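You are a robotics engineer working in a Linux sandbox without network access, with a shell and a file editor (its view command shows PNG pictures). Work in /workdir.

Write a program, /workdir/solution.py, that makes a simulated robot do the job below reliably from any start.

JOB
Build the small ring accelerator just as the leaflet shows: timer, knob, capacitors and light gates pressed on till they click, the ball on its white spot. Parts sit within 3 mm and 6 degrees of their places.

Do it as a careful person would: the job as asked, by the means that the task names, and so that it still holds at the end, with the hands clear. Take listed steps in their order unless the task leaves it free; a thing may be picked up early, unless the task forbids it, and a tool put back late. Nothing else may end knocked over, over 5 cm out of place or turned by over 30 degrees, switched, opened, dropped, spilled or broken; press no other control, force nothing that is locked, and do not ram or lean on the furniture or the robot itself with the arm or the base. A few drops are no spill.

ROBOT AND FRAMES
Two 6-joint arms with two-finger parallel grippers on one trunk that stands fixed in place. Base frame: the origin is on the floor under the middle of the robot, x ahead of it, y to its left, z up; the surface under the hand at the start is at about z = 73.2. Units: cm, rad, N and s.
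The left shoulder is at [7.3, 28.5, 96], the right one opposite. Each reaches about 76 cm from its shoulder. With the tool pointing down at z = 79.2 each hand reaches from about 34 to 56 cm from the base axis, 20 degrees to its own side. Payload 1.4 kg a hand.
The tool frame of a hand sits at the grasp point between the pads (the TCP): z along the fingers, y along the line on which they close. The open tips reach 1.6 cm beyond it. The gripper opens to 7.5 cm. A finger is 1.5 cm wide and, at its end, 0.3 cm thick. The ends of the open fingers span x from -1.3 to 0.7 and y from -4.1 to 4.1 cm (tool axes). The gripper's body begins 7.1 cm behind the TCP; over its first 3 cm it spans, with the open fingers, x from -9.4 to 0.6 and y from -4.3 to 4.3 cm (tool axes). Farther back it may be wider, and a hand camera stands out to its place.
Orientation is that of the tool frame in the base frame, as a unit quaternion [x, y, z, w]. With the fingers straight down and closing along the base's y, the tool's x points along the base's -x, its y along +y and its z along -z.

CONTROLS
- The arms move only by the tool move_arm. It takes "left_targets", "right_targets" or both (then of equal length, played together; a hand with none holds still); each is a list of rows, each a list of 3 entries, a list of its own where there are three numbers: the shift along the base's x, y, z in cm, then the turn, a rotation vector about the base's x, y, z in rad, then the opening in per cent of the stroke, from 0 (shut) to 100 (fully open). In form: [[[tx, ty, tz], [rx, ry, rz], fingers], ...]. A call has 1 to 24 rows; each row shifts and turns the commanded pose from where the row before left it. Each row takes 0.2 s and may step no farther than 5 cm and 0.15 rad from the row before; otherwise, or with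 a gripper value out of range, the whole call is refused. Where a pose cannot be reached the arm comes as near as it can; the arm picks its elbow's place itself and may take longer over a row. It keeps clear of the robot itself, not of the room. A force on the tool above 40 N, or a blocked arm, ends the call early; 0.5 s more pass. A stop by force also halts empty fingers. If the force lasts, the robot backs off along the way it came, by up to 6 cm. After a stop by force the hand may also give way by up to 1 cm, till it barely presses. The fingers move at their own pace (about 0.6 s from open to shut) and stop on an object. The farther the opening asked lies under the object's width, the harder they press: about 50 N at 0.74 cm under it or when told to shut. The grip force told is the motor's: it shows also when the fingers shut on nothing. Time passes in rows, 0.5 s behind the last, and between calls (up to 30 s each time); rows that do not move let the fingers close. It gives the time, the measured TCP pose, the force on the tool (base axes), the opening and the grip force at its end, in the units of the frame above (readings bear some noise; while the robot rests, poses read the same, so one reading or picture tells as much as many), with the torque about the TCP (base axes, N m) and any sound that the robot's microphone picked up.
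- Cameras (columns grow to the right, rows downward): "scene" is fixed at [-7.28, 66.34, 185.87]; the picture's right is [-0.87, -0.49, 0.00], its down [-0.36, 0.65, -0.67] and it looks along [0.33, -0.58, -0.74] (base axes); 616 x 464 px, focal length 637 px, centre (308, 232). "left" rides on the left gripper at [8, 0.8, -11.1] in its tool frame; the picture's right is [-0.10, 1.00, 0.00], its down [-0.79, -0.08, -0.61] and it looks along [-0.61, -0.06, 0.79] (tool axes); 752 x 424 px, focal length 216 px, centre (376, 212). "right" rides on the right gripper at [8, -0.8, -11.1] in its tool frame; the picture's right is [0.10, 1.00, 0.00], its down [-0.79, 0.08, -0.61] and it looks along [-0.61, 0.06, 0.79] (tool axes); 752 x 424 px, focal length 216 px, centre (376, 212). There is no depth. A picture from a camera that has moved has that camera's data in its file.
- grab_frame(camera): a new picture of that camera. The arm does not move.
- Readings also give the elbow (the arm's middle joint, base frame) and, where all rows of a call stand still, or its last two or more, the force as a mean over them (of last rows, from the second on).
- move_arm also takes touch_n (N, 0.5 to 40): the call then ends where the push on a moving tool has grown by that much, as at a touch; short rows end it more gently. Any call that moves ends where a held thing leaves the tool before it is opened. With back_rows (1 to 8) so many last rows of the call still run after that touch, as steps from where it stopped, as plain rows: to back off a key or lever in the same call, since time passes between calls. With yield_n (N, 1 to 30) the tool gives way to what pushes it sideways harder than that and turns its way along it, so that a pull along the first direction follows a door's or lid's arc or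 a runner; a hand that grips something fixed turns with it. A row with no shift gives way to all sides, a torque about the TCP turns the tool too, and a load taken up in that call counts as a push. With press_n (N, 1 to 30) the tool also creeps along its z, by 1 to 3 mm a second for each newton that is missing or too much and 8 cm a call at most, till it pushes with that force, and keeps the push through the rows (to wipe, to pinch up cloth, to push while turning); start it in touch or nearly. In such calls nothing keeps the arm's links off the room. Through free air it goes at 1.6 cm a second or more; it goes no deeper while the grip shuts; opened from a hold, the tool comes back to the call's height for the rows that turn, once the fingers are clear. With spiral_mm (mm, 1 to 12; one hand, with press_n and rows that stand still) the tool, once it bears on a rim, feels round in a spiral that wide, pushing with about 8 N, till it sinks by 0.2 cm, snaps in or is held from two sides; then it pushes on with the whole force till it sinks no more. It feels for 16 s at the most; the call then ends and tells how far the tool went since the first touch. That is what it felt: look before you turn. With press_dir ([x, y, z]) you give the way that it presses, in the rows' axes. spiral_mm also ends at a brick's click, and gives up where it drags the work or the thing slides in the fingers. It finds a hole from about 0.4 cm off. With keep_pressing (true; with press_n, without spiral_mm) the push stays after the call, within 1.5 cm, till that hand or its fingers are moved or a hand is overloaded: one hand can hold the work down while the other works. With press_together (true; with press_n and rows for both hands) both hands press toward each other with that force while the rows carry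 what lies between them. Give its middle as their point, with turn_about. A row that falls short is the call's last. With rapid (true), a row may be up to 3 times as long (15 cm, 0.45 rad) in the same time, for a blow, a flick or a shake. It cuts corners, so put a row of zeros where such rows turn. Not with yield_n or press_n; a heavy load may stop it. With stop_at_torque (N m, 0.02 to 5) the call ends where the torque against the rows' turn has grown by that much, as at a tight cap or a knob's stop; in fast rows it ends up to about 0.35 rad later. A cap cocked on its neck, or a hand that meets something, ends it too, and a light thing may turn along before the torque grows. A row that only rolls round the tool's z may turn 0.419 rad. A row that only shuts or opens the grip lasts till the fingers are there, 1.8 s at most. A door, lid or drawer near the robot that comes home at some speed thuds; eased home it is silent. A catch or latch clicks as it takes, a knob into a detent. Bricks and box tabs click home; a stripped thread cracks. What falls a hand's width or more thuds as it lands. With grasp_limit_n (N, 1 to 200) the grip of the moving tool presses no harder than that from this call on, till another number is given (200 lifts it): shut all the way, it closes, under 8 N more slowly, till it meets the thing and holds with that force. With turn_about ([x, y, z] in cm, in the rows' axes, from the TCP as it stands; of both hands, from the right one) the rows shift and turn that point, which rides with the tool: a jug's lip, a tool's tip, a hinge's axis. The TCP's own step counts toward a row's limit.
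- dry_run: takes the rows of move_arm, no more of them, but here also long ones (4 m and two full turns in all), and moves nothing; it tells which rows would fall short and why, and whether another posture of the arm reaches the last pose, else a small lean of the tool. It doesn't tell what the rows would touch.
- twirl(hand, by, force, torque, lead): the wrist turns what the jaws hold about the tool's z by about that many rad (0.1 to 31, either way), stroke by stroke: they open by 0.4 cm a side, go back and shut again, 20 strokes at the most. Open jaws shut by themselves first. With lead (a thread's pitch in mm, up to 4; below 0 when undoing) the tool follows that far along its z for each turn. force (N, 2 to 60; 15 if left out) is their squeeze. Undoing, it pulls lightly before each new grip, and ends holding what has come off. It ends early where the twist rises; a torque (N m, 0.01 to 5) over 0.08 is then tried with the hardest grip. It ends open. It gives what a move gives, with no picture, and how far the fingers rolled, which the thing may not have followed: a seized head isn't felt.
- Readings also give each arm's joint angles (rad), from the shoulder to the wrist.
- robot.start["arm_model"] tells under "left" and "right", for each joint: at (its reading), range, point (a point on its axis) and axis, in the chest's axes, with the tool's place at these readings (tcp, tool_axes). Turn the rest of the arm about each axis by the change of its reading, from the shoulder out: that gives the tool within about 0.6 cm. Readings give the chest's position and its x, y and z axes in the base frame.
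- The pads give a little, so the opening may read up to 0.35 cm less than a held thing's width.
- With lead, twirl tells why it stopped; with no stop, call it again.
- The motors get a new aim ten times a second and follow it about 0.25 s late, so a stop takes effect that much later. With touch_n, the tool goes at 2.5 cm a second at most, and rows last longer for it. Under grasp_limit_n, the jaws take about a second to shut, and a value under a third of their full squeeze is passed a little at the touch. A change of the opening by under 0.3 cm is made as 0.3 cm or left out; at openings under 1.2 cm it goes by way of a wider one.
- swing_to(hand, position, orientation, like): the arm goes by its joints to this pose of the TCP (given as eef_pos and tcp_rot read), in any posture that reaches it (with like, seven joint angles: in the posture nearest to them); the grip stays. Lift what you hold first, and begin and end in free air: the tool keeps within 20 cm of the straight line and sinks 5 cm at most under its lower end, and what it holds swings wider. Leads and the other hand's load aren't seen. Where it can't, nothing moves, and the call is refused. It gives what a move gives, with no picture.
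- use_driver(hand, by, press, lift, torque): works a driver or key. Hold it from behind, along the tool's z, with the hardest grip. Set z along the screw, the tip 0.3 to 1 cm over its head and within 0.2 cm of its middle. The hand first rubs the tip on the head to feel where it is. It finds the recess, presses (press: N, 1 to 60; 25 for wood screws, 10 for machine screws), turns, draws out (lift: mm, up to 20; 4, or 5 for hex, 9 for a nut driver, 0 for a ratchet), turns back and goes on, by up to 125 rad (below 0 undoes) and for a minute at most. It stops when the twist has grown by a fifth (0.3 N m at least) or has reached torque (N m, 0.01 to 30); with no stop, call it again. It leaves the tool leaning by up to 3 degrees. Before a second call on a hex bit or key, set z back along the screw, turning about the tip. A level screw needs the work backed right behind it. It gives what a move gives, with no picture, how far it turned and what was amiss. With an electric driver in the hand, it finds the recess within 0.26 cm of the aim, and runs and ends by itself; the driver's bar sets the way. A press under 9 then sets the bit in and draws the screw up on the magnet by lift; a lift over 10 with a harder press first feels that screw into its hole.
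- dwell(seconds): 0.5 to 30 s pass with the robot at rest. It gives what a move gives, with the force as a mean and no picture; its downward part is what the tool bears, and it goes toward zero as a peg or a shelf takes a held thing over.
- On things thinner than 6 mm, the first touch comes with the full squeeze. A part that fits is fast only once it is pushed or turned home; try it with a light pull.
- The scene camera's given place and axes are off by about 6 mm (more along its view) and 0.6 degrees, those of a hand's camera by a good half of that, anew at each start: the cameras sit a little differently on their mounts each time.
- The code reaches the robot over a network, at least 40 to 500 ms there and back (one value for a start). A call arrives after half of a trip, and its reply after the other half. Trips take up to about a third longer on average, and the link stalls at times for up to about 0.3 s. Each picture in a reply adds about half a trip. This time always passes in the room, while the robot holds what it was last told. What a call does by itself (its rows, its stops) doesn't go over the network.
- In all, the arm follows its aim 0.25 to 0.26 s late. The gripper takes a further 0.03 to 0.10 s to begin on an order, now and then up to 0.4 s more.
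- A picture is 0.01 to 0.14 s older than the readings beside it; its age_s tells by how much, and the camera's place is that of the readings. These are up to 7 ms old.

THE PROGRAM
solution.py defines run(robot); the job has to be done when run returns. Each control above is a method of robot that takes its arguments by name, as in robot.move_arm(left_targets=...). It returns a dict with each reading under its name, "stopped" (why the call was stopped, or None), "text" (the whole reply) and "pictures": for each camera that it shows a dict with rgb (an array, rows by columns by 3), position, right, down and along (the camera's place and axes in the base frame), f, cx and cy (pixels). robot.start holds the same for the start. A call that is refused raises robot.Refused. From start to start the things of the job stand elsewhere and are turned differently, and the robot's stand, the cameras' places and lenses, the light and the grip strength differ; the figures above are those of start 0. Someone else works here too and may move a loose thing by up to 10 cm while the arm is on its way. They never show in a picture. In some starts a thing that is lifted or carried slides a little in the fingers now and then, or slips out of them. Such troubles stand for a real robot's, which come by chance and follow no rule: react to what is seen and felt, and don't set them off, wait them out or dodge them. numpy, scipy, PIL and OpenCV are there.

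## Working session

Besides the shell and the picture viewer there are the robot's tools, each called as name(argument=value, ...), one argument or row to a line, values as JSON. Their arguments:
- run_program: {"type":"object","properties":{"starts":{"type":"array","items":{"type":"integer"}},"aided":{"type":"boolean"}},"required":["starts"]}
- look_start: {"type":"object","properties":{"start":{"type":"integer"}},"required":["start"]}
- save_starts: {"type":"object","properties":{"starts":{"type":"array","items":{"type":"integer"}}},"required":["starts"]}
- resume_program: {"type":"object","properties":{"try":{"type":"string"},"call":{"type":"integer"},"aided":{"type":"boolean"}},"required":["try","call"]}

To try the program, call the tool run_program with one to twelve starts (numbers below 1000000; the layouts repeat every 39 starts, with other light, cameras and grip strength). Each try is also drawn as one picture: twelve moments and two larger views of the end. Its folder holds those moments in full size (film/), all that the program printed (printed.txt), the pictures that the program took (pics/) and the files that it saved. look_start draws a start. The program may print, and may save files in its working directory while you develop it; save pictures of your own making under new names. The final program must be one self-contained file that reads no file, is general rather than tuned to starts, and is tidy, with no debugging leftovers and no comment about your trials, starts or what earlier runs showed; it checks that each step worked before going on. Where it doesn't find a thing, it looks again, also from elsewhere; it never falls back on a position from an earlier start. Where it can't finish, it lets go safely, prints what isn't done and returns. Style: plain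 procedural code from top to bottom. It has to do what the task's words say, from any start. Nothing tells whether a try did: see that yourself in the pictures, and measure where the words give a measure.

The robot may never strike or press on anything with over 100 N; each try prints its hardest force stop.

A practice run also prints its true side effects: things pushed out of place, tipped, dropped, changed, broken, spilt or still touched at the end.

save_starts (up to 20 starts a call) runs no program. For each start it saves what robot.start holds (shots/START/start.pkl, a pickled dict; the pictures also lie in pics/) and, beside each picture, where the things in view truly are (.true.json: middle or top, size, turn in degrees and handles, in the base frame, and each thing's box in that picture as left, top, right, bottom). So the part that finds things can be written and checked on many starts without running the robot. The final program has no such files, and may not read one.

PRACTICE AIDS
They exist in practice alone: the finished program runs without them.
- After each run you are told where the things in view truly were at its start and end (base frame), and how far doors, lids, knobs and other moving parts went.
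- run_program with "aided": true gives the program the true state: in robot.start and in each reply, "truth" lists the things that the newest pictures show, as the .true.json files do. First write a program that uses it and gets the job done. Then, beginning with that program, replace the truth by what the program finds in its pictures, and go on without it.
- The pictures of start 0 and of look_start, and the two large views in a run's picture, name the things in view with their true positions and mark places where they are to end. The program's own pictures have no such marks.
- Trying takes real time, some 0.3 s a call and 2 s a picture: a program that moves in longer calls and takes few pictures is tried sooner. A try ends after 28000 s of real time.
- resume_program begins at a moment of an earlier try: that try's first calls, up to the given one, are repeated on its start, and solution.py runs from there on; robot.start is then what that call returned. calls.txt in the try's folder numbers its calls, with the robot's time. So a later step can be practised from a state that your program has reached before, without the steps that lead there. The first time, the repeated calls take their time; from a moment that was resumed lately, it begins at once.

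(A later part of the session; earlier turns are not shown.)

```bash
cd /workdir; cat src/6_plan.py src/8_run.py dev/t_a.py dev/hooks.py dev/m.sh dev/n.sh dev/s.py dev/ed.py dev/off.py dev/x.py dev/tp.py
```

```text
# ---------------------------------------------------------------- planning
# A move takes one part with one grasp either to its place or to a stop on the mat.

MARGINS = np.array([(0.2, np.inf), (0.4, 1.5), (0.8, 0.5), (1.6, 0.2)])
STOP_COST = 3.0
PLAY = {"take": 1.0, "fetch": 2.2, "stop": 1.0, "place": 0.6}
# To fetch a far part the jaws may meet it askew; it turns to lie flat between them.
SKEWS = [(shift(z=1) @ turn("z", roll * DEG) @ turn("x", lean * DEG) @ shift(z=-1), 1 + np.hypot(roll, lean) / 8)
         for roll in (-24, -12, 0, 12, 24) for lean in (-24, -12, 0, 12, 24) if 0 < np.hypot(roll, lean) < 30]


def relief_levels(part):
    heights = relief(part)
    return np.array([widened(heights, margin) for margin in MARGINS[:, 0]])


def opened_hands(arm, openings):
    shut = hand_cloud(arm, 0)
    return shut + np.minimum(openings, STROKE)[:, None, None] * (hand_cloud(arm, 1) - shut)


def posture_costs(arm, kind, tools, q, purpose):
    """Joints near their limits, a straight elbow and leaning tools are poor; at a place, so is a slanting view."""
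    costs = 8 * (0.16 - slack(q)).clip(0) + (6 if purpose == "place" else 1.5) * (0.9 - q[:, 2]).clip(0)
    if purpose != "place":
        return costs + 0.4 * np.arccos(-tools[:, 2, 2].clip(-1, 1)) ** 2
    lean = np.arccos(-tools[:, 2, 2].clip(-1, 1))
    slant = np.arccos(tools[:, 2, :3] @ unit(arm.mount[:3, 3]))
    return costs + (lean / (0.3 if kind.clicks else 0.5)) ** 2 + 1.5 * slant ** 2


def viable_grasps(kind, T, purpose, skew=np.eye(4)):
    """The twins and grasps that come from above and clear both the part itself and its ground."""
    own = np.full(RELIEF_SIZE, MAT_TOP - 0.4, np.float32)
    raise_relief(own, kind.shape, T)
    tools = (T @ kind.twins)[:, None] @ (kind.tools @ skew)
    twin, grasp = np.nonzero((tools[..., 2, 2] < -0.45) & (abs(tools[..., 2, 1]) < 0.3))
    free = headroom(own, carry(tools[twin, grasp], opened_hands(world.arms[0], kind.widths[grasp] + PLAY[purpose]))) > 0
    return twin[free], grasp[free]


def grasp_costs(kind, T, levels, purpose, skew=np.eye(4), viable=None):
    """For each arm and grasp: its cost on a part with pose T, and on which twin of that pose."""
    twin, grasp = viable or viable_grasps(kind, T, purpose, skew)
    tools = (T @ kind.twins)[twin] @ kind.tools[grasp] @ skew
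    costs = np.full((2, len(kind.twins), len(kind.tools)), np.inf)
    for arm, table in zip(world.arms, costs):
        q, raised = joints_for(arm, np.array([tools, shift(z=2 + kind.engage) @ tools]))
        k = np.flatnonzero((slack(q) > 0.04) & (slack(raised) > 0.03))
        if len(k):
            points = carry(tools[k], opened_hands(arm, kind.widths[grasp[k]] + PLAY[purpose]))
            rooms = headroom(levels, points)
            cost = posture_costs(arm, kind, tools[k], q[k], purpose) + 3 * (0.4 - rooms[0]).clip(0)
            cost += np.where(rooms < 0.12, MARGINS[:, 1:], 0).sum(0)
            table[twin[k], grasp[k]] = np.where(headroom(levels[-1], arm_cloud(arm, q[k])) > 0.5, cost, np.inf)
    return costs.min(1), costs.argmin(1)


def stops_for(kind, rest, levels):
    """Poses in which a part can be set down on free bits of the mat."""
    free = (levels[0] < MAT_TOP + 0.05) & on_mat(RELIEF_X, RELIEF_Y, 0.5)
    room = cv2.distanceTransform(free.astype(np.uint8), cv2.DIST_L2, 5) * GRAIN
    stops, points = [], kind.shape.points[::2]
    for arms in (world.arms, world.arms[1:]):
        away = np.max([abs(np.hypot(RELIEF_X - arm.base[0, 3], RELIEF_Y - arm.base[1, 3]) - 36) for arm in arms], 0)
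        merit = np.where(room > 2.5, np.minimum(room, kind.radius + 5) - 0.3 * (away - 4).clip(0), -np.inf)
        for _ in range(5):
            cell = np.unravel_index(merit.argmax(), merit.shape)
            if np.isfinite(merit[cell]):
                x, y = RELIEF_X[cell], RELIEF_Y[cell]
                merit[np.hypot(RELIEF_X - x, RELIEF_Y - y) < 4] = -np.inf
                poses = shift(x, y, MAT_TOP) @ turn("z", np.arange(0, 360 / len(kind.twins), 30) * DEG) @ rest
                clouds = carry(poses, points)
                stops += list(poses[(headroom(levels[2], clouds) > -0.1) & on_mat(clouds[..., 0], clouds[..., 1], 0.3).all(1)])
    return stops


def rests_of(kind):
    """The ways in which a part may be set down; any will do for a kind that has been upset."""
    return kind.rests if kind.name in world.upset else kind.rests[:kind.usual_rests]


def free_places(kind):
    return [place for place in kind.places if all(part.place is not place for part in world.parts)]


def plan_move(part, places):
    """The first move of the cheapest way to bring a part to one of the places or, without any, out of the way."""
    kind, levels = part.kind, relief_levels(part)
    ways = [(*grasp_costs(kind, part.pose, levels, "take"), np.eye(4), 0.0)]
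    if (ways[0][0] + kind.costs + part.blame).min() > 3:
        ways += [(*grasp_costs(kind, part.pose, levels, "fetch", skew), skew, cost) for skew, cost in SKEWS]
    offers = np.array([costs + extra for costs, _, _, extra in ways])
    taking = offers.min(0) + kind.costs + part.blame
    if not np.isfinite(taking).any():
        return None
    ends = [board_pose() @ shift(z=kind.drop) @ place for place in places]
    tables = [grasp_costs(kind, T, levels, "place") for T in ends]
    totals = np.array([costs for costs, _ in tables] + [np.full(taking.shape, np.inf)])
    stop_cost = STOP_COST + part.stops
    if (taking + totals).min() > taking.min() + totals.min() + stop_cost + 0.5 or not np.isfinite(totals).any():
        for rest in rests_of(kind):
            viable = viable_grasps(kind, shift(30, 0, MAT_TOP) @ rest, "stop")
            stops = [T for T in stops_for(kind, rest, levels) if places or norm(T[:2, 3] - part.pose[:2, 3]) > 8]
            tables += [grasp_costs(kind, T, levels, "stop", viable=viable) for T in stops]
            ends += stops
        at_stops = np.array([costs for costs, _ in tables[len(places):]]).reshape(-1, *taking.shape)
        direct = totals[:-1]
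        onward = np.full(len(at_stops), np.inf if places else 0.0)
        for _ in range(4):
            totals = np.concatenate([direct, at_stops + stop_cost + onward[:, None, None], totals[-1:]])
            onward = np.minimum(onward, (at_stops + kind.costs + totals.min(0)).min((1, 2)))
    end, a, g = np.unravel_index((taking + totals).argmin(), totals.shape)
    if not np.isfinite(taking[a, g] + totals[end, a, g]):
        return None
    _, twins, skew, askew = ways[offers[:, a, g].argmin()]
    twin_here, twin_there = kind.twins[twins[a, g]], kind.twins[tables[end][1][a, g]]
    return Record(part=part, arm=world.arms[a], index=(a, g), grasp=twin_here @ kind.tools[g], skew=skew,
                  width=kind.widths[g], play=PLAY["fetch" if askew else "take"], twin=twin_there @ inverse(twin_here),
                  place=places[end] if end < len(places) else None, end=ends[end], cost=taking[a, g] + totals[end, a, g])


def blame_for(move):
    """What a move that fails adds to the cost of its grasp and of those like it."""
    kind, (a, g) = move.part.kind, move.index
    unlike = norm(((kind.twins @ kind.tools[g])[:, None] - kind.tools)[..., :3, :].reshape(len(kind.twins), -1, 12)).min(0)
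    return np.outer(np.where(np.arange(2) == a, 1, 0.3), np.exp(-unlike ** 2))


def in_the_way(part):
    """The nearest loose part of the kit without which this one could be moved."""
    others = [other for other in world.parts if other is not part and other.pose is not None and other.kind.places]
    for other in sorted(others, key=lambda other: norm(other.pose[:3, 3] - part.pose[:3, 3]))[:4]:
        T, other.pose = other.pose, None
        move = plan_move(part, free_places(part.kind))
        other.pose = T
        if move is not None:
            return other
    return None


def stop_for_load(arm):
    """The best stop for the part as it sits in the hand."""
    kind = Record(**{**vars(arm.load.kind), "tools": inverse(arm.in_hand)[None], "widths": np.array([arm.width])})
    levels, a, offers = relief_levels(arm.load), int(arm is world.arms[1]), []
    for rest in rests_of(kind):
        viable = viable_grasps(kind, shift(30, 0, MAT_TOP) @ rest, "stop")
        for T in stops_for(kind, rest, levels):
            costs, twins = grasp_costs(kind, T, levels, "stop", viable=viable)
            offers.append((costs[a, 0], T @ kind.twins[twins[a, 0]]))
    cost, T = min(offers, key=lambda offer: offer[0], default=(np.inf, None))
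    if not np.isfinite(cost):
        raise Trouble("there is no room to set the part down")
    return T


# ---------------------------------------------------------------- the job

def prepare():
    """Surveys the table, and starts over if that fails."""
    for _ in range(2):
        try:
            return survey()
        except Trouble as trouble:
            note("TROUBLE", trouble)
            for arm in world.arms:
                recover(arm)
    survey()


def finish():
    """Leaves both hands empty and clear of the work."""
    for step, arm in itertools.product((recover, park), world.arms):
        try:
            step(arm)
        except (Trouble, world.robot.Refused) as trouble:
            print(f"The {arm.name} hand may not be clear: {trouble}.")


def run(robot):
    set_up(robot)
    try:
        prepare()
        save_world()
        for kind in STEPS:
            build(kind)
            if loose(kind):
                break
    except (Trouble, robot.Refused) as trouble:
        print(f"Stopped: {trouble}.")
    finish()
    missing = [part.kind.name for part in world.parts if part.kind.places and part.place is None]
    if missing or not world.parts:
        print("Not built in:", ", ".join(missing) or "all parts")
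    else:
        print("The accelerator is built.")


def run(robot):
    CAP.time, CAP.troubles = 3000, 5
    set_up(robot)
    prepare()
    save_world()
    for kind in STEPS:
        needs = {"knob": [TIMER], "light gate": [BLUE_COIL, ORANGE_COIL], "ball": [ORANGE_COIL]}.get(kind.name, [])
        if time.time() - T0 < CAP.time and not any(loose(k) for k in needs): build(kind)
    finish()
    note("MISSING", [part.kind.name for part in world.parts if part.kind.places and part.place is None])


# ---- development hooks
import pickle, os, time, sys, traceback
np.set_printoptions(precision=2, suppress=True, linewidth=200)
LOG = []
T0 = time.time()
SHOW = Record(n=0, on=True, pic=0, call=0)
def note(*a):
    with open('notes.txt', 'a') as f: print(f"[{time.time()-T0:.0f}s c{SHOW.call} p{SHOW.pic}]", *[round(float(v), 2) if isinstance(v, (float, np.floating)) else v for v in a], file=f if SHOW.on else sys.stdout)
def overlay(view, items, screens=(), z=None, size=520):
    rgb = (view.light.clip(0, 1) ** (1 / 2.2) * 255).astype(np.uint8)
    uvs = [visible_edges(view, s, T, screens).pixels for s, T in items]
    a = np.concatenate(uvs + [np.zeros((0, 2))])
    if not len(a): a = np.array([[0, 0], view.size])
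    crop = np.r_[np.maximum(a.min(0) - 22, 0), np.minimum(a.max(0) + 22, view.size)].astype(int)
    z = z or min(6, size / max(crop[2:] - crop[:2]) if max(crop[2:] - crop[:2]) < 300 else 1.6)
    im = cv2.resize(rgb[crop[1]:crop[3], crop[0]:crop[2]], None, fx=z, fy=z, interpolation=cv2.INTER_CUBIC)
    for uv, col in zip(uvs, [(0, 255, 255), (255, 0, 255), (255, 255, 0)] * 9):
        for u, v in (uv - crop[:2] + .5) * z - .5: cv2.circle(im, (int(round(u * 16)), int(round(v * 16))), 12, col, -1, cv2.LINE_AA, 4)
    return im[::-1, ::-1].copy()
def show(tag, view, shape, fit, screens=()):
    if not SHOW.on or fit is None: return
    os.makedirs('show', exist_ok=True); SHOW.n += 1
    im = overlay(view, [(shape, fit.pose)], screens)
    cv2.putText(im, f"p{SHOW.pic} {tag} {fit.score:.2f}", (4, 16), 0, .5, (255, 255, 255), 1)
    cv2.imwrite(f'show/{SHOW.pic:03d}_{SHOW.n:04d}_{tag}.jpg', im[:, :, ::-1])
class Logged:
    def __init__(s, r):
        s.r = r; s.start = r.start; s.Refused = r.Refused; s.keep('start', {}, r.start)
    def keep(s, name, kw, r):
        d = {k: r[k] for k in r.keys() if k != 'pictures'}; d['call'] = name; d['args'] = kw
        if r.get('pictures'):
            d['pictures'] = {c: {k: (cv2.imencode('.png', np.asarray(p[k]))[1] if k == 'rgb' else p[k]) for k in p.keys()} for c, p in r['pictures'].items()}
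        if hasattr(world, 'state'): d['state'] = world.state.copy()
        if name == 'grab_frame': d['world'] = world_dict()
        with open('log.pkl', 'ab') as f: pickle.dump(d, f)
        if 'truth' in d: SHOW.truth = d['truth']
    def __getattr__(s, name):
        def call(**kw):
            SHOW.call += 1; SHOW.pic += name == 'grab_frame'
            r = getattr(s.r, name)(**kw); s.keep(name, kw, r)
            odd = [l for l in r['text'].split('\n') if l and not l.startswith(('left_', 'right_', 'chest', 'time', 'stops so far', 'right joints', 'left joints')) and 'as much as was asked' not in l]
            if odd and name != 'grab_frame': note('TEXT', odd)
            return r
        return call
_run = run
def run(robot):
    try: _run(Logged(robot))
    except Exception as e: note(traceback.format_exc()); print('CRASH', repr(e))
    import resource; note('END', 'cpu', time.process_time(), 'MB', resource.getrusage(resource.RUSAGE_SELF).ru_maxrss // 1024)
def world_dict():
    d = {k: v for k, v in world.__dict__.items() if k not in ('robot', 'reply', 'built', 'fixed', 'parts', 'arms')}
    def place(p): return None if p.place is None else [q is p.place for q in p.kind.places].index(True)
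    d['parts'] = [{**p.__dict__, 'kind': p.kind.name, 'place': place(p), 'blame': 0} for p in world.parts]
    d['arms'] = [{**a.__dict__, 'load': None if a.load is None else [p is a.load for p in world.parts].index(True)} for a in world.arms]
    d['SHOW'] = (SHOW.call, SHOW.pic)
    return d
def save_world():
    """a checkpoint to resume from"""
    os.makedirs('cp', exist_ok=True)
    pickle.dump(world_dict(), open(f'cp/{SHOW.call:04d}.pkl', 'wb')); note('CHECKPOINT', SHOW.call)
try: START = int(os.getcwd().split('_start')[-1])
except ValueError: START = 0
CAP = Record(time=1e9, troubles=3)
def checkpoint(kind):
    save_world()
    return time.time() - T0 > CAP.time or sum(p.failures for p in world.parts if p.kind is kind) >= CAP.troubles
def set_up_resume(robot, path):
    load_world(robot, path)
    read_arms(robot.start)
    for arm in world.arms: arm.aim = stated_tool(arm, arm.q)
def load_world(robot, path):
    d = pickle.load(open(path, 'rb')) if isinstance(path, str) else dict(path); SHOW.call, SHOW.pic = d.pop('SHOW')
    world.__dict__.update(d); world.robot = robot
    world.parts = [Record(**p) for p in d['parts']]
    for p in world.parts:
        p.kind = [k for k in BY_SIZE if k.name == p.kind][0]
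        if p.place is not None: p.place = p.kind.places[p.place]
    world.arms = [Record(**a) for a in d['arms']]
    for a in world.arms:
        if a.load is not None: a.load = world.parts[a.load]
    world.fixed = fixed_relief()
    world.built = joined([(BARE_BOARD, shift())] + [(p.kind.shape, p.place) for p in world.parts if p.place is not None])
#!/bin/bash
# m.sh run start [from [to]]: the moves and troubles
cd /workdir/runs/$(printf %03d $1)_start$2
awk -v a=${3:-0} -v b=${4:-99999} '{c=$2; sub(/^c/,"",c); if ($1 !~ /^\[/ || (c+0>=a && c+0<=b)) print}' notes.txt | grep -E 'MOVE|TROUBLE|END|SLID|felt|held at|pressed|Error|MISSING' | sed -E 's/^\[[0-9]+s /[/; s/ +/ /g; s/\[ /[/g; s/ \]/]/g; s/(\.[0-9])[0-9]+/\1/g; s/(held at|felt|pressed|stuck)( True| False)? \[([^ ]+ [^ ]+ [^ ]+)[^]]*\].*/\1\2 [\3]/; s/(MOVE.*) \[[^]]*\]$/\1/; s/ 7[0-9]\.[0-9]?\]/]/g' | cut -c1-110
#!/bin/bash
# n.sh run start [from-call [to-call]] : notes without the noise
cd /workdir/runs/$(printf %03d $1)_start$2
awk -v a=${3:-0} -v b=${4:-99999} '{c=$2; sub(/^c/,"",c); if ($1 !~ /^\[/ || (c+0>=a && c+0<=b)) print}' notes.txt | grep -v -e '\] seen' -e '\] learn' -e CHECKPOINT | sed -E 's/^\[[0-9]+s /[/; s/ +/ /g; s/\[ /[/g; s/(\.[0-9])[0-9]+/\1/g' | cut -c1-170
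# s.py run start pattern [pattern...] : sheet of overlays; pattern = pic[:tag]
import sys,glob,cv2,numpy as np
d=f'/workdir/runs/{int(sys.argv[1]):03d}_start{sys.argv[2]}/show'; ims=[]; size=330
for p in sys.argv[3:]:
    n,_,t=p.partition(':'); fs=sorted(glob.glob(f'{d}/{int(n):03d}_*{t}*.jpg'))
    for f in fs[-1:]:
        im=cv2.imread(f); k=size/max(im.shape[:2]); im=cv2.resize(im,None,fx=k,fy=k,interpolation=cv2.INTER_AREA)
        ims.append(np.pad(im,((0,size-im.shape[0]),(0,size-im.shape[1]),(0,0))))
n=min(4,len(ims))
while len(ims)%n: ims.append(ims[0]*0)
cv2.imwrite('/workdir/v/a.png',np.vstack([np.hstack(ims[i:i+n]) for i in range(0,len(ims),n)]))
def sub(f,a,b,n=1):
    f='/workdir/'+f; s=open(f).read(); assert a in s,(f,a); open(f,'w').write(s.replace(a,b) if n==0 else s.replace(a,b,n))
def between(f,a,b,new):
    """replace from the start of a up to (not including) b"""
    f='/workdir/'+f; s=open(f).read(); i=s.index(a); j=len(s) if b is None else s.index(b,i+1); open(f,'w').write(s[:i]+new+s[j:])
# offline access to logged tries
import sys, pickle, glob, os, numpy as np, cv2
sys.path.insert(0,'/workdir')
import solution as S
from solution import *
S.SHOW.on=False
def rundir(n,start=None): return sorted(glob.glob(f'/workdir/runs/{n:03d}_start{"*" if start is None else start}'))[0]
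def log(n,start=None):
    out=[]
    with open(rundir(n,start)+'/log.pkl','rb') as f:
        while True:
            try: out.append(pickle.load(f))
            except EOFError: return out
def decode(p): return {**p,'rgb':cv2.imdecode(p['rgb'],1)}
def boot(L):
    st=dict(L[0]); st['pictures']={c:decode(p) for c,p in st['pictures'].items()}
    set_up(Record(start=st))
def views(L,final=True,only=None):
    """picture number -> view"""
    out={}; n=0; last=[e for e in L if 'state' in e][-1]['state']
    for i,e in enumerate(L[1:],1):
        if e['call']!='grab_frame':
            read_arms(e); continue
        n+=1; c=e['args']['camera']
        if c=='scene' or (only and n not in only): continue
        world.state=(last if final else e['state']).copy()
        v=make_view(world.arms[c=='right'],decode(e['pictures'][c])); v.truth=e.get('truth'); v.n=n; v.call=i; v.state=world.state; out[n]=v
    return out
def rgb8(v): return (v.light.clip(0,1)**(1/2.2)*255).astype(np.uint8)
def sheet(ims,n,path='/workdir/v/a.png'):
    H=max(i.shape[0] for i in ims);W=max(i.shape[1] for i in ims)
    ims=[np.pad(i,((0,H-i.shape[0]),(0,W-i.shape[1]),(0,0))) for i in ims]
    while len(ims)%n: ims.append(ims[0]*0)
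    cv2.imwrite(path,np.vstack([np.hstack(ims[i:i+n]) for i in range(0,len(ims),n)])[:,:,::-1])
def scat(x,y,lim,title='',c=None,n=300):
    im=np.full((n,n,3),255,np.uint8); P=lambda a,b:(int((a-lim[0])/(lim[1]-lim[0])*n),int(n-(b-lim[2])/(lim[3]-lim[2])*n))
    cv2.line(im,P(lim[0],0),P(lim[1],0),(170,)*3); cv2.line(im,P(0,lim[2]),P(0,lim[3]),(170,)*3); cv2.line(im,P(-999,-999),P(999,999),(210,)*3); cv2.rectangle(im,(0,0),(n-1,n-1),(0,0,0))
    for i,(a,b) in enumerate(zip(x,y)): cv2.circle(im,P(a,b),2,[(0,0,220),(220,0,0),(0,160,0),(0,0,0)][0 if c is None else int(c[i])],-1)
    cv2.putText(im,title,(4,14),0,.45,(0,0,0)); return im
import pickle,sys
def log(run,s):
    out=[]
    with open(f'/workdir/runs/{run:03d}_start{s}/log.pkl','rb') as f:
        while True:
            try: out.append(pickle.load(f))
            except EOFError: return out
if __name__=='__main__':
    L=log(12,0)
    e=[e for e in L if e['call']=='grab_frame'][38]
    for t in e['truth']: print(str(t)[:260])
    print([ (e['text']) for e in L if e['call']=='move_arm' and 'spiral_mm' in e['args']][0])
# offline: plan all moves on survey data
from off import *
import time
S.note=lambda *a:None
def prep(s): S.load_world(None,f'/tmp/prep{s}.pkl')
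def pitch(T): return round(np.degrees(np.arctan2(-T[2,0],-T[2,2])))
if __name__=='__main__':
  for s in map(int,sys.argv[1:]):
    prep(s); t=time.time(); print('==',s)
    for kind in STEPS:
        out=[]
        for p in sorted([p for p in world.parts if p.kind is kind and p.pose is not None],key=lambda p:norm(p.pose[:2,3]-[25,-30])):
            o=f'({p.pose[0,3]:.0f},{p.pose[1,3]:.0f})'
            for n in range(4):
                m=plan_move(p,free_places(kind))
                if m is None: o+=' FAIL'; break
                o+=f' {m.arm.name[0]}{m.width:.1f}{"*" if m.play>2 else ""}[{pitch(p.pose@m.grasp)}>{pitch(m.end@m.twin@m.grasp)}]{m.cost:.1f}'
                if m.place is not None:
                    p.place=m.place;p.pose=None; world.built=joined([(world.built,shift()),(kind.shape,m.place)]); break
                p.pose=m.end; p.stops+=1
            out.append(o)
        print('  ',kind.name[-5:],' | '.join(out))
    print('   t',round(time.time()-t))
```

```bash
cd /workdir; cat src/7_act.py
```

```text
# ---------------------------------------------------------------- keeping track of the parts

BY_SIZE = [BLUE_COIL, ORANGE_COIL, TIMER, CAPACITOR, CURVE, CLIP, DISC, GATE, KNOB, BALL]


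def gather(views):
    for kind in BY_SIZE:
        collect(views, kind)
    for part, view in itertools.product(world.parts, views):
        if part.kind is CAPACITOR and part.pose is not None and part.top_known < 1:
            note_print(view, part)


def seek(kinds, spots):
    """Looks at one spot after another, each from its direction, while parts of these kinds are lost."""
    for x, y, direction in spots:
        if not any(part.kind in kinds for part in lost_parts()):
            return
        try:
            gather([look_at(np.array([x, y, MAT_TOP + 1]), 22, direction)])
        except Trouble:
            continue


def seek_nearby():
    """Looks for parts that have just been lost, round where they were last."""
    for part in lost_parts():
        if part.last is not None:
            seek([part.kind], [(*part.last[:2], direction) for direction in ((0, 0, -1), (0, 0.6, -1), (0, -0.6, -1))])
            part.last = None


def seek_everywhere(kinds):
    front, back, right, left = world.mat
    ys = sorted(np.linspace(right + 10, left - 6, 6), key=lambda y: -y if kinds[0] in (CURVE, CLIP) else y)
    seek(kinds, [(x, y, direction) for direction in ((0.2, 0, -1), (0.3, 0.6, -1), (0.3, -0.6, -1))
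                 for side in (ys[:3], ys[3:]) for x in (back + 3, front + 7, (front + back) / 2) for y in side])


def survey():
    """Finds the board, calibrates both arms on it, and finds the mat, the fixtures and the parts."""
    find_board(world.arms)
    views = []
    for arm in world.arms[::-1]:
        views += calibrate(arm, 7)
    x, y, _ = world.state[BOARD.slot]
    for arm in world.arms:
        for ahead, aside in ((-7, 26), (13, 26), (13, 44), (-7, 44)):
            views.insert(0, look_at(np.array([x + ahead, y - arm.side * aside, MAT_TOP]), 26, arms=[arm]))
            track_board(views[0])
    for view in views:
        view.pose = camera_at(view.arm, view.q)
    world.mat = find_mat(views)
    world.leaflet, world.spools = find_fixtures(views)
    world.fixed = fixed_relief()
    world.parts = [Record(kind=kind, pose=None, last=None, place=None, blame=0, stops=0, failures=0)
                   for kind in BY_SIZE for _ in kind.places or [None]]
    gather(views)
    for kinds in ([CURVE, CLIP], [kind for kind in STEPS if kind not in (CURVE, CLIP)]):
        seek_everywhere(kinds)


def laid_down(kind, T):
    """The resting pose nearest to T."""
    rest = max(kind.rests, key=lambda rest: rest[2, :3] @ T[2, :3])
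    R, (x, y, _) = T @ inverse(rest), middle_of(kind, T)
    return shift(x, y, ground_height(x, y)) @ turn("z", np.arctan2(R[1, 0] - R[0, 1], R[0, 0] + R[1, 1])) @ rest


def lose(part, T):
    part.last, part.pose = middle_of(part.kind, T), None


def recheck(view, part, thorough):
    """Fits a loose part afresh near where it was; if thorough, in whichever way it may lie there."""
    kind, back = part.kind, inverse(view.pose)
    middle = middle_of(kind, back @ part.pose)
    evidence, screens = setting(view, part, back @ part.pose)
    T, reach = laid_down(kind, part.pose), int(view.focal / middle[2]) + 1
    starts = [slid(view, kind, T, likeness(view, kind, back @ T, evidence, reach)[1]), part.pose]
    fit = max((fit_resting(view, kind, start, evidence, screens) for start in starts[:1 + thorough]), key=lambda f: f.merit)
    if thorough:
        other = search_part(view, kind, evidence, project(view, middle), reach, screens, fit.match < 0.62 or kind.name in world.upset)
        if other and other.merit > fit.merit + 0.02:
            return other
    return fit


def update(part, fit):
    """Takes over a new fit, keeping what is known of a capacitor's top."""
    along = part.pose[:3, 2] @ fit.pose[:3, 2]
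    part.pose, part.doubt = fit.pose, fit.doubt
    if part.kind is CAPACITOR and along < -0.8:
        swap_ends(part)
    elif along < 0.8:
        part.top_known = 0.0
    if max(rest[2, :3] @ fit.pose[2, :3] for rest in (part.kind.rests[:part.kind.usual_rests] @ part.kind.twins[:, None]).reshape(-1, 4, 4)) < 0.8:
        world.upset.add(part.kind.name)


def review(view, target):
    """Brings the target and its neighbours up to date; those that are not there count as lost."""
    track_mat(view, screens_of(view, surroundings(view)))
    centre = middle_of(target.kind, target.pose)
    near = [part for part in world.parts if part.pose is not None and norm(middle_of(part.kind, part.pose) - centre) < 16]
    for part in sorted(near, key=lambda part: part is target):
        if part is target or shows(view, middle_of(part.kind, part.pose)):
            fit = recheck(view, part, part is target)
            note("  recheck", part.kind.name, part is target, fit.match, fit.score, stride(part.pose, fit.pose) * [10, 10, 10, 57, 57, 57])
            if part is target: show("hover", view, part.kind.shape, Record(pose=inverse(view.pose) @ fit.pose, score=fit.match))
            if fit.match > (0.55 if part is target else 0.72):
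                update(part, fit)
            elif part is target or fit.match < 0.2:
                lose(part, part.pose)
    gather([view])


def find_top(part):
    """Looks at the ends of a capacitor till it is clear which one bears the print."""
    for side in (1, -1, 1, -1):
        if part.pose is not None and part.top_known < 0.3:
            review(look_at(middle_of(part.kind, part.pose), 17, side * part.pose[:3, 2] + [0, 0, -0.9]), part)


# ---------------------------------------------------------------- taking and setting down

def holds(arm, width):
    return abs(arm.opening - width + 0.1) < 0.55


def above(arm, T, height):
    """The pose so far above T, or as far as the arm can go."""
    poses = shift(z=height * np.array([1, 0.75, 0.5, 0.35])) @ T
    return poses[(slack(joints_for(arm, poses)) > 0.02).argmax()]


def approach(move):
    """Looks at the part from above its grasp; tells whether the planned move still suits."""
    arm, part, before = move.arm, move.part, move.part.pose
    withdraw(arm)
    arm.grip = min(move.width + move.play, STROKE)
    travel(arm, above(arm, part.pose @ move.grasp @ move.skew, 5))
    review(snap(arm), part)
    if part.pose is None:
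        return False
    twin = min(part.kind.twins, key=lambda twin: norm(gap(before, part.pose @ twin)[3:]))
    part.pose, part.doubt = part.pose @ twin, restated(part.doubt, inverse(twin))
    T = part.pose @ move.grasp @ move.skew
    room = headroom(widened(relief(part), 0.2), carry(T, hand_cloud(arm, arm.grip)))
    return norm(gap(before, part.pose) * [1, 1, 1, 6, 6, 6]) < 2 and room > 0.02 and slack(joints_for(arm, T)) > -0.05


def take(move):
    """Grips the part and notes how it sits in the hand."""
    arm, part, grasp = move.arm, move.part, move.grasp @ move.skew
    T = part.pose @ grasp
    settle(arm, shift(z=tool_now(arm)[2, 3] - T[2, 3]) @ T, 2, 0.4, 2)
    if lower(arm, T, 0, 0.8):
        ease(arm, arm.free_lag)
        if tool_now(arm)[2, 3] > T[2, 3] + 0.35:
            raise Trouble("the fingers have met something")
    settle(arm, T, 2, 0.2, 2)
    view = snap(arm)
    seen = inverse(view.pose) @ part.pose
    fit = refit(view, part, seen, part.doubt + spread(0.05, 0.3 * DEG), resting_doubt(part.kind, part.pose, 0.4), [seen])
    show("grasp", view, part.kind.shape, fit)
    if fit.match < 0.35 and fit.score < 0.4:
        raise Trouble("the part is not between the fingers")
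    part.pose = view.pose @ fit.pose
    settle(arm, part.pose @ grasp, 2, 0.22, 3)
    set_grip(arm, 0)
    note("  shut", arm.opening, world.reply[arm.name + "_finger_force"], gap(grasp, inverse(part.pose) @ tool_now(arm)) * [10, 10, 10, 57, 57, 57])
    if not holds(arm, move.width):
        set_grip(arm, move.width + move.play)
        raise Trouble("the fingers have not shut on the part")
    # The pads centre the part between them and turn it to lie flat on them.
    offset = gap(move.grasp, inverse(part.pose) @ tool_now(arm)) * [1, 0, 1, 0, 1, 0]
    arm.in_hand = arm.usual_hold = inverse(move.grasp @ nudge(offset))
    loose = spread((0.04, 0.06, 0.04), 1.2 * DEG) * (1 + 30 * (move.play > PLAY["take"]))
    arm.hold_doubt = fit.doubt + restated(loose, move.grasp @ shift(z=1))
    arm.load, arm.width, arm.origin, part.pose = part, move.width, part.pose, None


def study_load(view):
    """Fits the part in the hand, allowing for it having slid the way its weight pulls, now or when it was lifted."""
    arm, hold = view.arm, view.arm.usual_hold
    if not holds(arm, arm.width):
        raise Trouble("the part has left the fingers")
    mount, pads = calibration(arm)[1], shift(z=1)
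    downs = np.c_[[-arm.origin[2, :3], -(tool_now(arm) @ hold)[2, :3]], np.zeros((2, 3))]
    tight = arm.hold_doubt + 0.1 ** 2 * downs.T @ downs
    wide = arm.hold_doubt + 0.4 ** 2 * downs.T @ downs + restated(spread((0.1, 0.04, 0.1), np.array([1.5, 6, 1.5]) * DEG), inverse(hold) @ pads)
    starts = [inverse(mount) @ pads @ turn("y", angle * DEG) @ inverse(pads) @ hold @ nudge(slide * downs.mean(0))
              for angle in (0, -9, 9) for slide in (0, 0.3, 0.6)]
    fit = refit(view, arm.load, starts[0], tight, wide, starts)
    show("hand", view, arm.load.kind.shape, fit)
    arm.in_hand = mount @ fit.pose
    if fit.shifted:
        note("  SLID", gap(hold, arm.in_hand) * [10, 10, 10, 57, 57, 57])
        arm.usual_hold, arm.hold_doubt = arm.in_hand, 2 * fit.doubt


def let_go(arm):
    """Opens the fingers as wide as there is room for, and draws them up."""
    part, T, heights = arm.load, tool_now(arm), widened(relief(), 0.2)
    plays = [play for play in (1.8, 1.3, 0.9) if headroom(heights, carry(T, hand_cloud(arm, arm.width + play))) > 0]
    set_grip(arm, arm.width + max(plays, default=PLAY["place"]))
    part.pose, arm.load = T @ arm.in_hand, None
    withdraw(arm, 4)


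def set_down(arm, end):
    """Sets the part in the hand down on the table."""
    part = arm.load
    travel(arm, above(arm, end @ inverse(arm.in_hand), 2.5))
    view = snap(arm)
    track_mat(view, screens_of(view, surroundings(view)))
    study_load(view)
    T = end @ inverse(arm.in_hand)
    if not lower(arm, T, 0.6, 0.8):
        settle(arm, shift(z=0.6) @ T, 5, 0.25, 3)
        lower(arm, T, -0.8, 0.3, 0.15)
    ease(arm, arm.free_lag)
    note("  set down", stride(tool_now(arm), T) * [10, 10, 10, 57, 57, 57])
    if tool_now(arm)[2, 3] > T[2, 3] + 0.7:
        raise Trouble("something lies under the part")
    let_go(arm)
    part.pose = laid_down(part.kind, part.pose)
    part.stops += 1


def recover(arm):
    """After trouble, leaves the hand empty and clear of the work."""
    wait(0.5)
    part = arm.load
    for choose in (stop_for_load, lambda arm: arm.origin):
        try:
            if arm.load is not None and holds(arm, arm.width):
                set_down(arm, choose(arm))
        except Trouble as trouble:
            note("TROUBLE in recovery", trouble)
    if arm.load is not None:
        T = tool_now(arm)
        if holds(arm, arm.width):
            glide(arm, shift(z=MAT_TOP - T[2, 3]) @ T, touch_n=8)
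            set_grip(arm, arm.width + PLAY["take"])
        world.upset.add(part.kind.name)
        lose(part, T @ arm.in_hand)
        arm.load = None
    if not arm.parked:
        withdraw(arm)


# ---------------------------------------------------------------- building

def board_in(view):
    """The board's pose as this view shows it."""
    screens = screens_of(view, surroundings(view, built=False))[2:]
    fit = track_board(view, screens)
    if fit is None:
        unsettle(BOARD, 0.4, 1.5 * DEG)
        fit = track_board(view, screens) or search_board(view)
    if fit is None:
        world.board_lost = True
        raise Trouble("the board is not where it was")
    return view.pose @ fit.pose


def sight(move):
    """The tool pose that puts the part in the hand on its place, by a picture of both."""
    view = snap(move.arm)
    study_load(view)
    return board_in(view) @ move.place @ move.twin @ inverse(move.arm.in_hand)


def height_over(arm, T):
    return tool_now(arm)[2, 3] - T[2, 3]


def learn_from_touch(arm, T):
    """Corrects the hold and the tool's goal by the height at which the part has met a rim.

    A picture is least sure along its line of sight, so that is where the error is put.
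    """
    error = min(height_over(arm, T) - arm.load.kind.rims, key=abs)
    if not 0.07 < abs(error) < 0.45:
        return T
    sight_line = arm.in_hand[:3, 3] - calibration(arm)[1][:3, 3]
    change = shift(*sight_line * (error - 0.07 * np.sign(error)) / max(-T[2, :3] @ sight_line, 5))
    arm.in_hand, arm.usual_hold = change @ arm.in_hand, change @ arm.usual_hold
    return T @ inverse(change)


def feel_in(arm, T, floor):
    """Circles about the goal under a light push, ever wider, till the part has sunk to a height above its place."""
    radius, goal = 0.35, T
    for _ in range(12):
        height = height_over(arm, T)
        if world.clicked or height < floor or radius > 0.85:
            return
        step = stride(tool_now(arm), goal).clip(-0.3, 0.3)
        step[2] = arm.free_lag[2] - 0.35 - lag(arm)[2]
        circle(arm, step, radius)
        note("   circled", radius, stride(tool_now(arm), T) * [10, 10, 10, 57, 57, 57], "lag", (lag(arm) - arm.free_lag)[:3] * 10, arm.force)
        radius += 0.12
        if height - height_over(arm, T) > 0.15:
            radius, goal = 0.3, pose(tool_now(arm)[:3, 3], T[:3, :3])


def press_home(arm, T, force):
    """Pushes ever harder, keeping the tool upright, till the part clicks."""
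    while not world.clicked and arm.force[2] < force and arm.free_lag[2] - lag(arm)[2] < 7 and height_over(arm, T) > -0.7:
        note("   press", stride(tool_now(arm), T) * [10, 10, 10, 57, 57, 57], "lag", (lag(arm) - arm.free_lag)[:3] * 10, arm.force)
        if send(arm, [stride(tool_now(arm), pose(tool_now(arm)[:3, 3] - [0, 0, 0.7], T[:3, :3])), np.zeros(6)]):
            break
    note("   pressed", world.clicked, stride(tool_now(arm), T) * [10, 10, 10, 57, 57, 57], arm.force)


def draw_out(arm, T, height):
    """Lifts a part that has not gone home, shaking it loose if it jams; tells whether it has come free."""
    for radius in (0.3, 0.5, 0.5):
        if not rise(arm, max(height - height_over(arm, T), 0.3)):
            return True
        circle(arm, np.array([0, 0, 0.9, 0, 0, 0]), radius)
        ease(arm, arm.free_lag)
    return False


def insert(move):
    """Brings the part in the hand onto its place; it is still held afterwards."""
    arm, kind = move.arm, move.part.kind
    size, hover, seated = 0.8 * kind.radius, kind.engage + kind.drop + 0.35, kind.drop + 0.3
    aside = shift(*move.end[:3, 0] * kind.berth)
    travel(arm, above(arm, move.end @ move.twin @ inverse(arm.in_hand), hover + 1.2))
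    T = sight(move)
    settle(arm, aside @ shift(z=hover + 0.9) @ T, size, 0.25, 3)
    world.clicked, free = False, True
    for force in (27, 30, 33, 35):
        if free and not lower(arm, aside @ T, hover + 0.2, 0.5):
            T = sight(move)
            settle(arm, aside @ shift(z=hover) @ T, size, 0.07, 6)
            if not (kind.berth and lower(arm, aside @ T, kind.engage - 0.5, 0.3)):
                lower(arm, T, -0.6, 0.3, min(kind.engage, PIN_HEIGHT) - 0.4)
        note("  held at", stride(tool_now(arm), T) * [10, 10, 10, 57, 57, 57], world.clicked)
        if not world.clicked and seated < height_over(arm, T) < hover + 0.1:
            T = learn_from_touch(arm, T)
            feel_in(arm, T, seated)
            note("  felt", stride(tool_now(arm), T) * [10, 10, 10, 57, 57, 57], world.clicked, arm.force)
        if kind.clicks and height_over(arm, T) < max(seated, kind.engage - 0.45):
            press_home(arm, T, force)
        ease(arm, arm.free_lag)
        if world.clicked if kind.clicks else height_over(arm, T) < seated:
            if kind.drop:
                settle(arm, shift(z=height_over(arm, T) + 0.15) @ T, size, 0.08, 6)
            return
        T = sight(move)
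        note("  stuck", stride(tool_now(arm), T) * [10, 10, 10, 57, 57, 57])
        free = draw_out(arm, T, hover + 0.7)
    if free:
        raise Trouble("the part does not go onto its place")


def count_as_built(part, place):
    part.pose, part.place = None, place
    world.built = joined([(BARE_BOARD, shift())] + [(other.kind.shape, other.place) for other in world.parts if other.place is not None])


def check_seat(view, part, place):
    """Counts the part as built if the view shows it on its place; otherwise it is loose where it lies."""
    T = inverse(view.pose) @ board_in(view) @ place
    if part.kind is BALL:
        wide, starts = spread((0.6, 0.1, 0.03), DEG), [T @ shift(x) for x in (0, -0.4, 0.4)]
    else:
        wide, starts = spread(0.5, 8 * DEG), [T, T @ shift(z=0.6)]
    fit = refit(view, part, T, spread(0.05, 0.7 * DEG), wide, starts)
    show("seat", view, part.kind.shape, fit)
    if part.kind.clicks and world.clicked or fit.match > 0.4 and norm(gap(T, fit.pose) * [1, 1, 1, 3, 3, 1]) < (0.25 if part.kind is BALL else 0.35):
        count_as_built(part, place)
        return
    part.pose, part.doubt = view.pose @ fit.pose, fit.doubt
    raise Trouble("the part does not sit on its place")


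def perform(move):
    part = move.part
    note("MOVE", part.kind.name, move.arm.name, middle_of(part.kind, part.pose), move.width, move.play, "to", move.end[:3, 3], move.place is not None, move.cost, (part.pose @ move.grasp)[:3, 2])
    part.blame = part.blame + blame_for(move)
    if not approach(move):
        return
    take(move)
    if move.place is None:
        set_down(move.arm, move.end @ move.twin)
    else:
        insert(move)
        let_go(move.arm)
        check_seat(snap(move.arm), part, move.place)
    part.blame = 0


def advance(part):
    """One move toward building a part in."""
    part.failures += 1
    if part.kind is CAPACITOR:
        find_top(part)
    if part.pose is None:
        return
    move = plan_move(part, free_places(part.kind))
    if move is None:
        other = in_the_way(part)
        move = other and plan_move(other, [])
    if move is None:
        review(look_at(middle_of(part.kind, part.pose), 17), part)
        raise Trouble("no grasp suits the part")
    perform(move)
    part.failures -= 1


def loose(kind):
    return [part for part in world.parts if part.kind is kind and part.place is None]


def build(kind):
    """Builds in all parts of a kind, taking each up afresh after trouble."""
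    for _ in range(10 + 8 * len(kind.places)):
        if not loose(kind):
            return
        try:
            if world.board_lost:
                find_board(world.arms)
            seek_nearby()
            found = [part for part in loose(kind) if part.pose is not None]
            if found:
                advance(min(found, key=lambda part: (part.failures, -part.stops, norm(part.pose[:2, 3] - board_pose()[:2, 3]))))
            else:
                seek_everywhere([kind])
                world.upset.update(part.kind.name for part in lost_parts() if part.kind is kind)
        except Trouble as trouble:
            note("TROUBLE", trouble)
            for arm in world.arms:
                recover(arm)
        if checkpoint(kind): return
```

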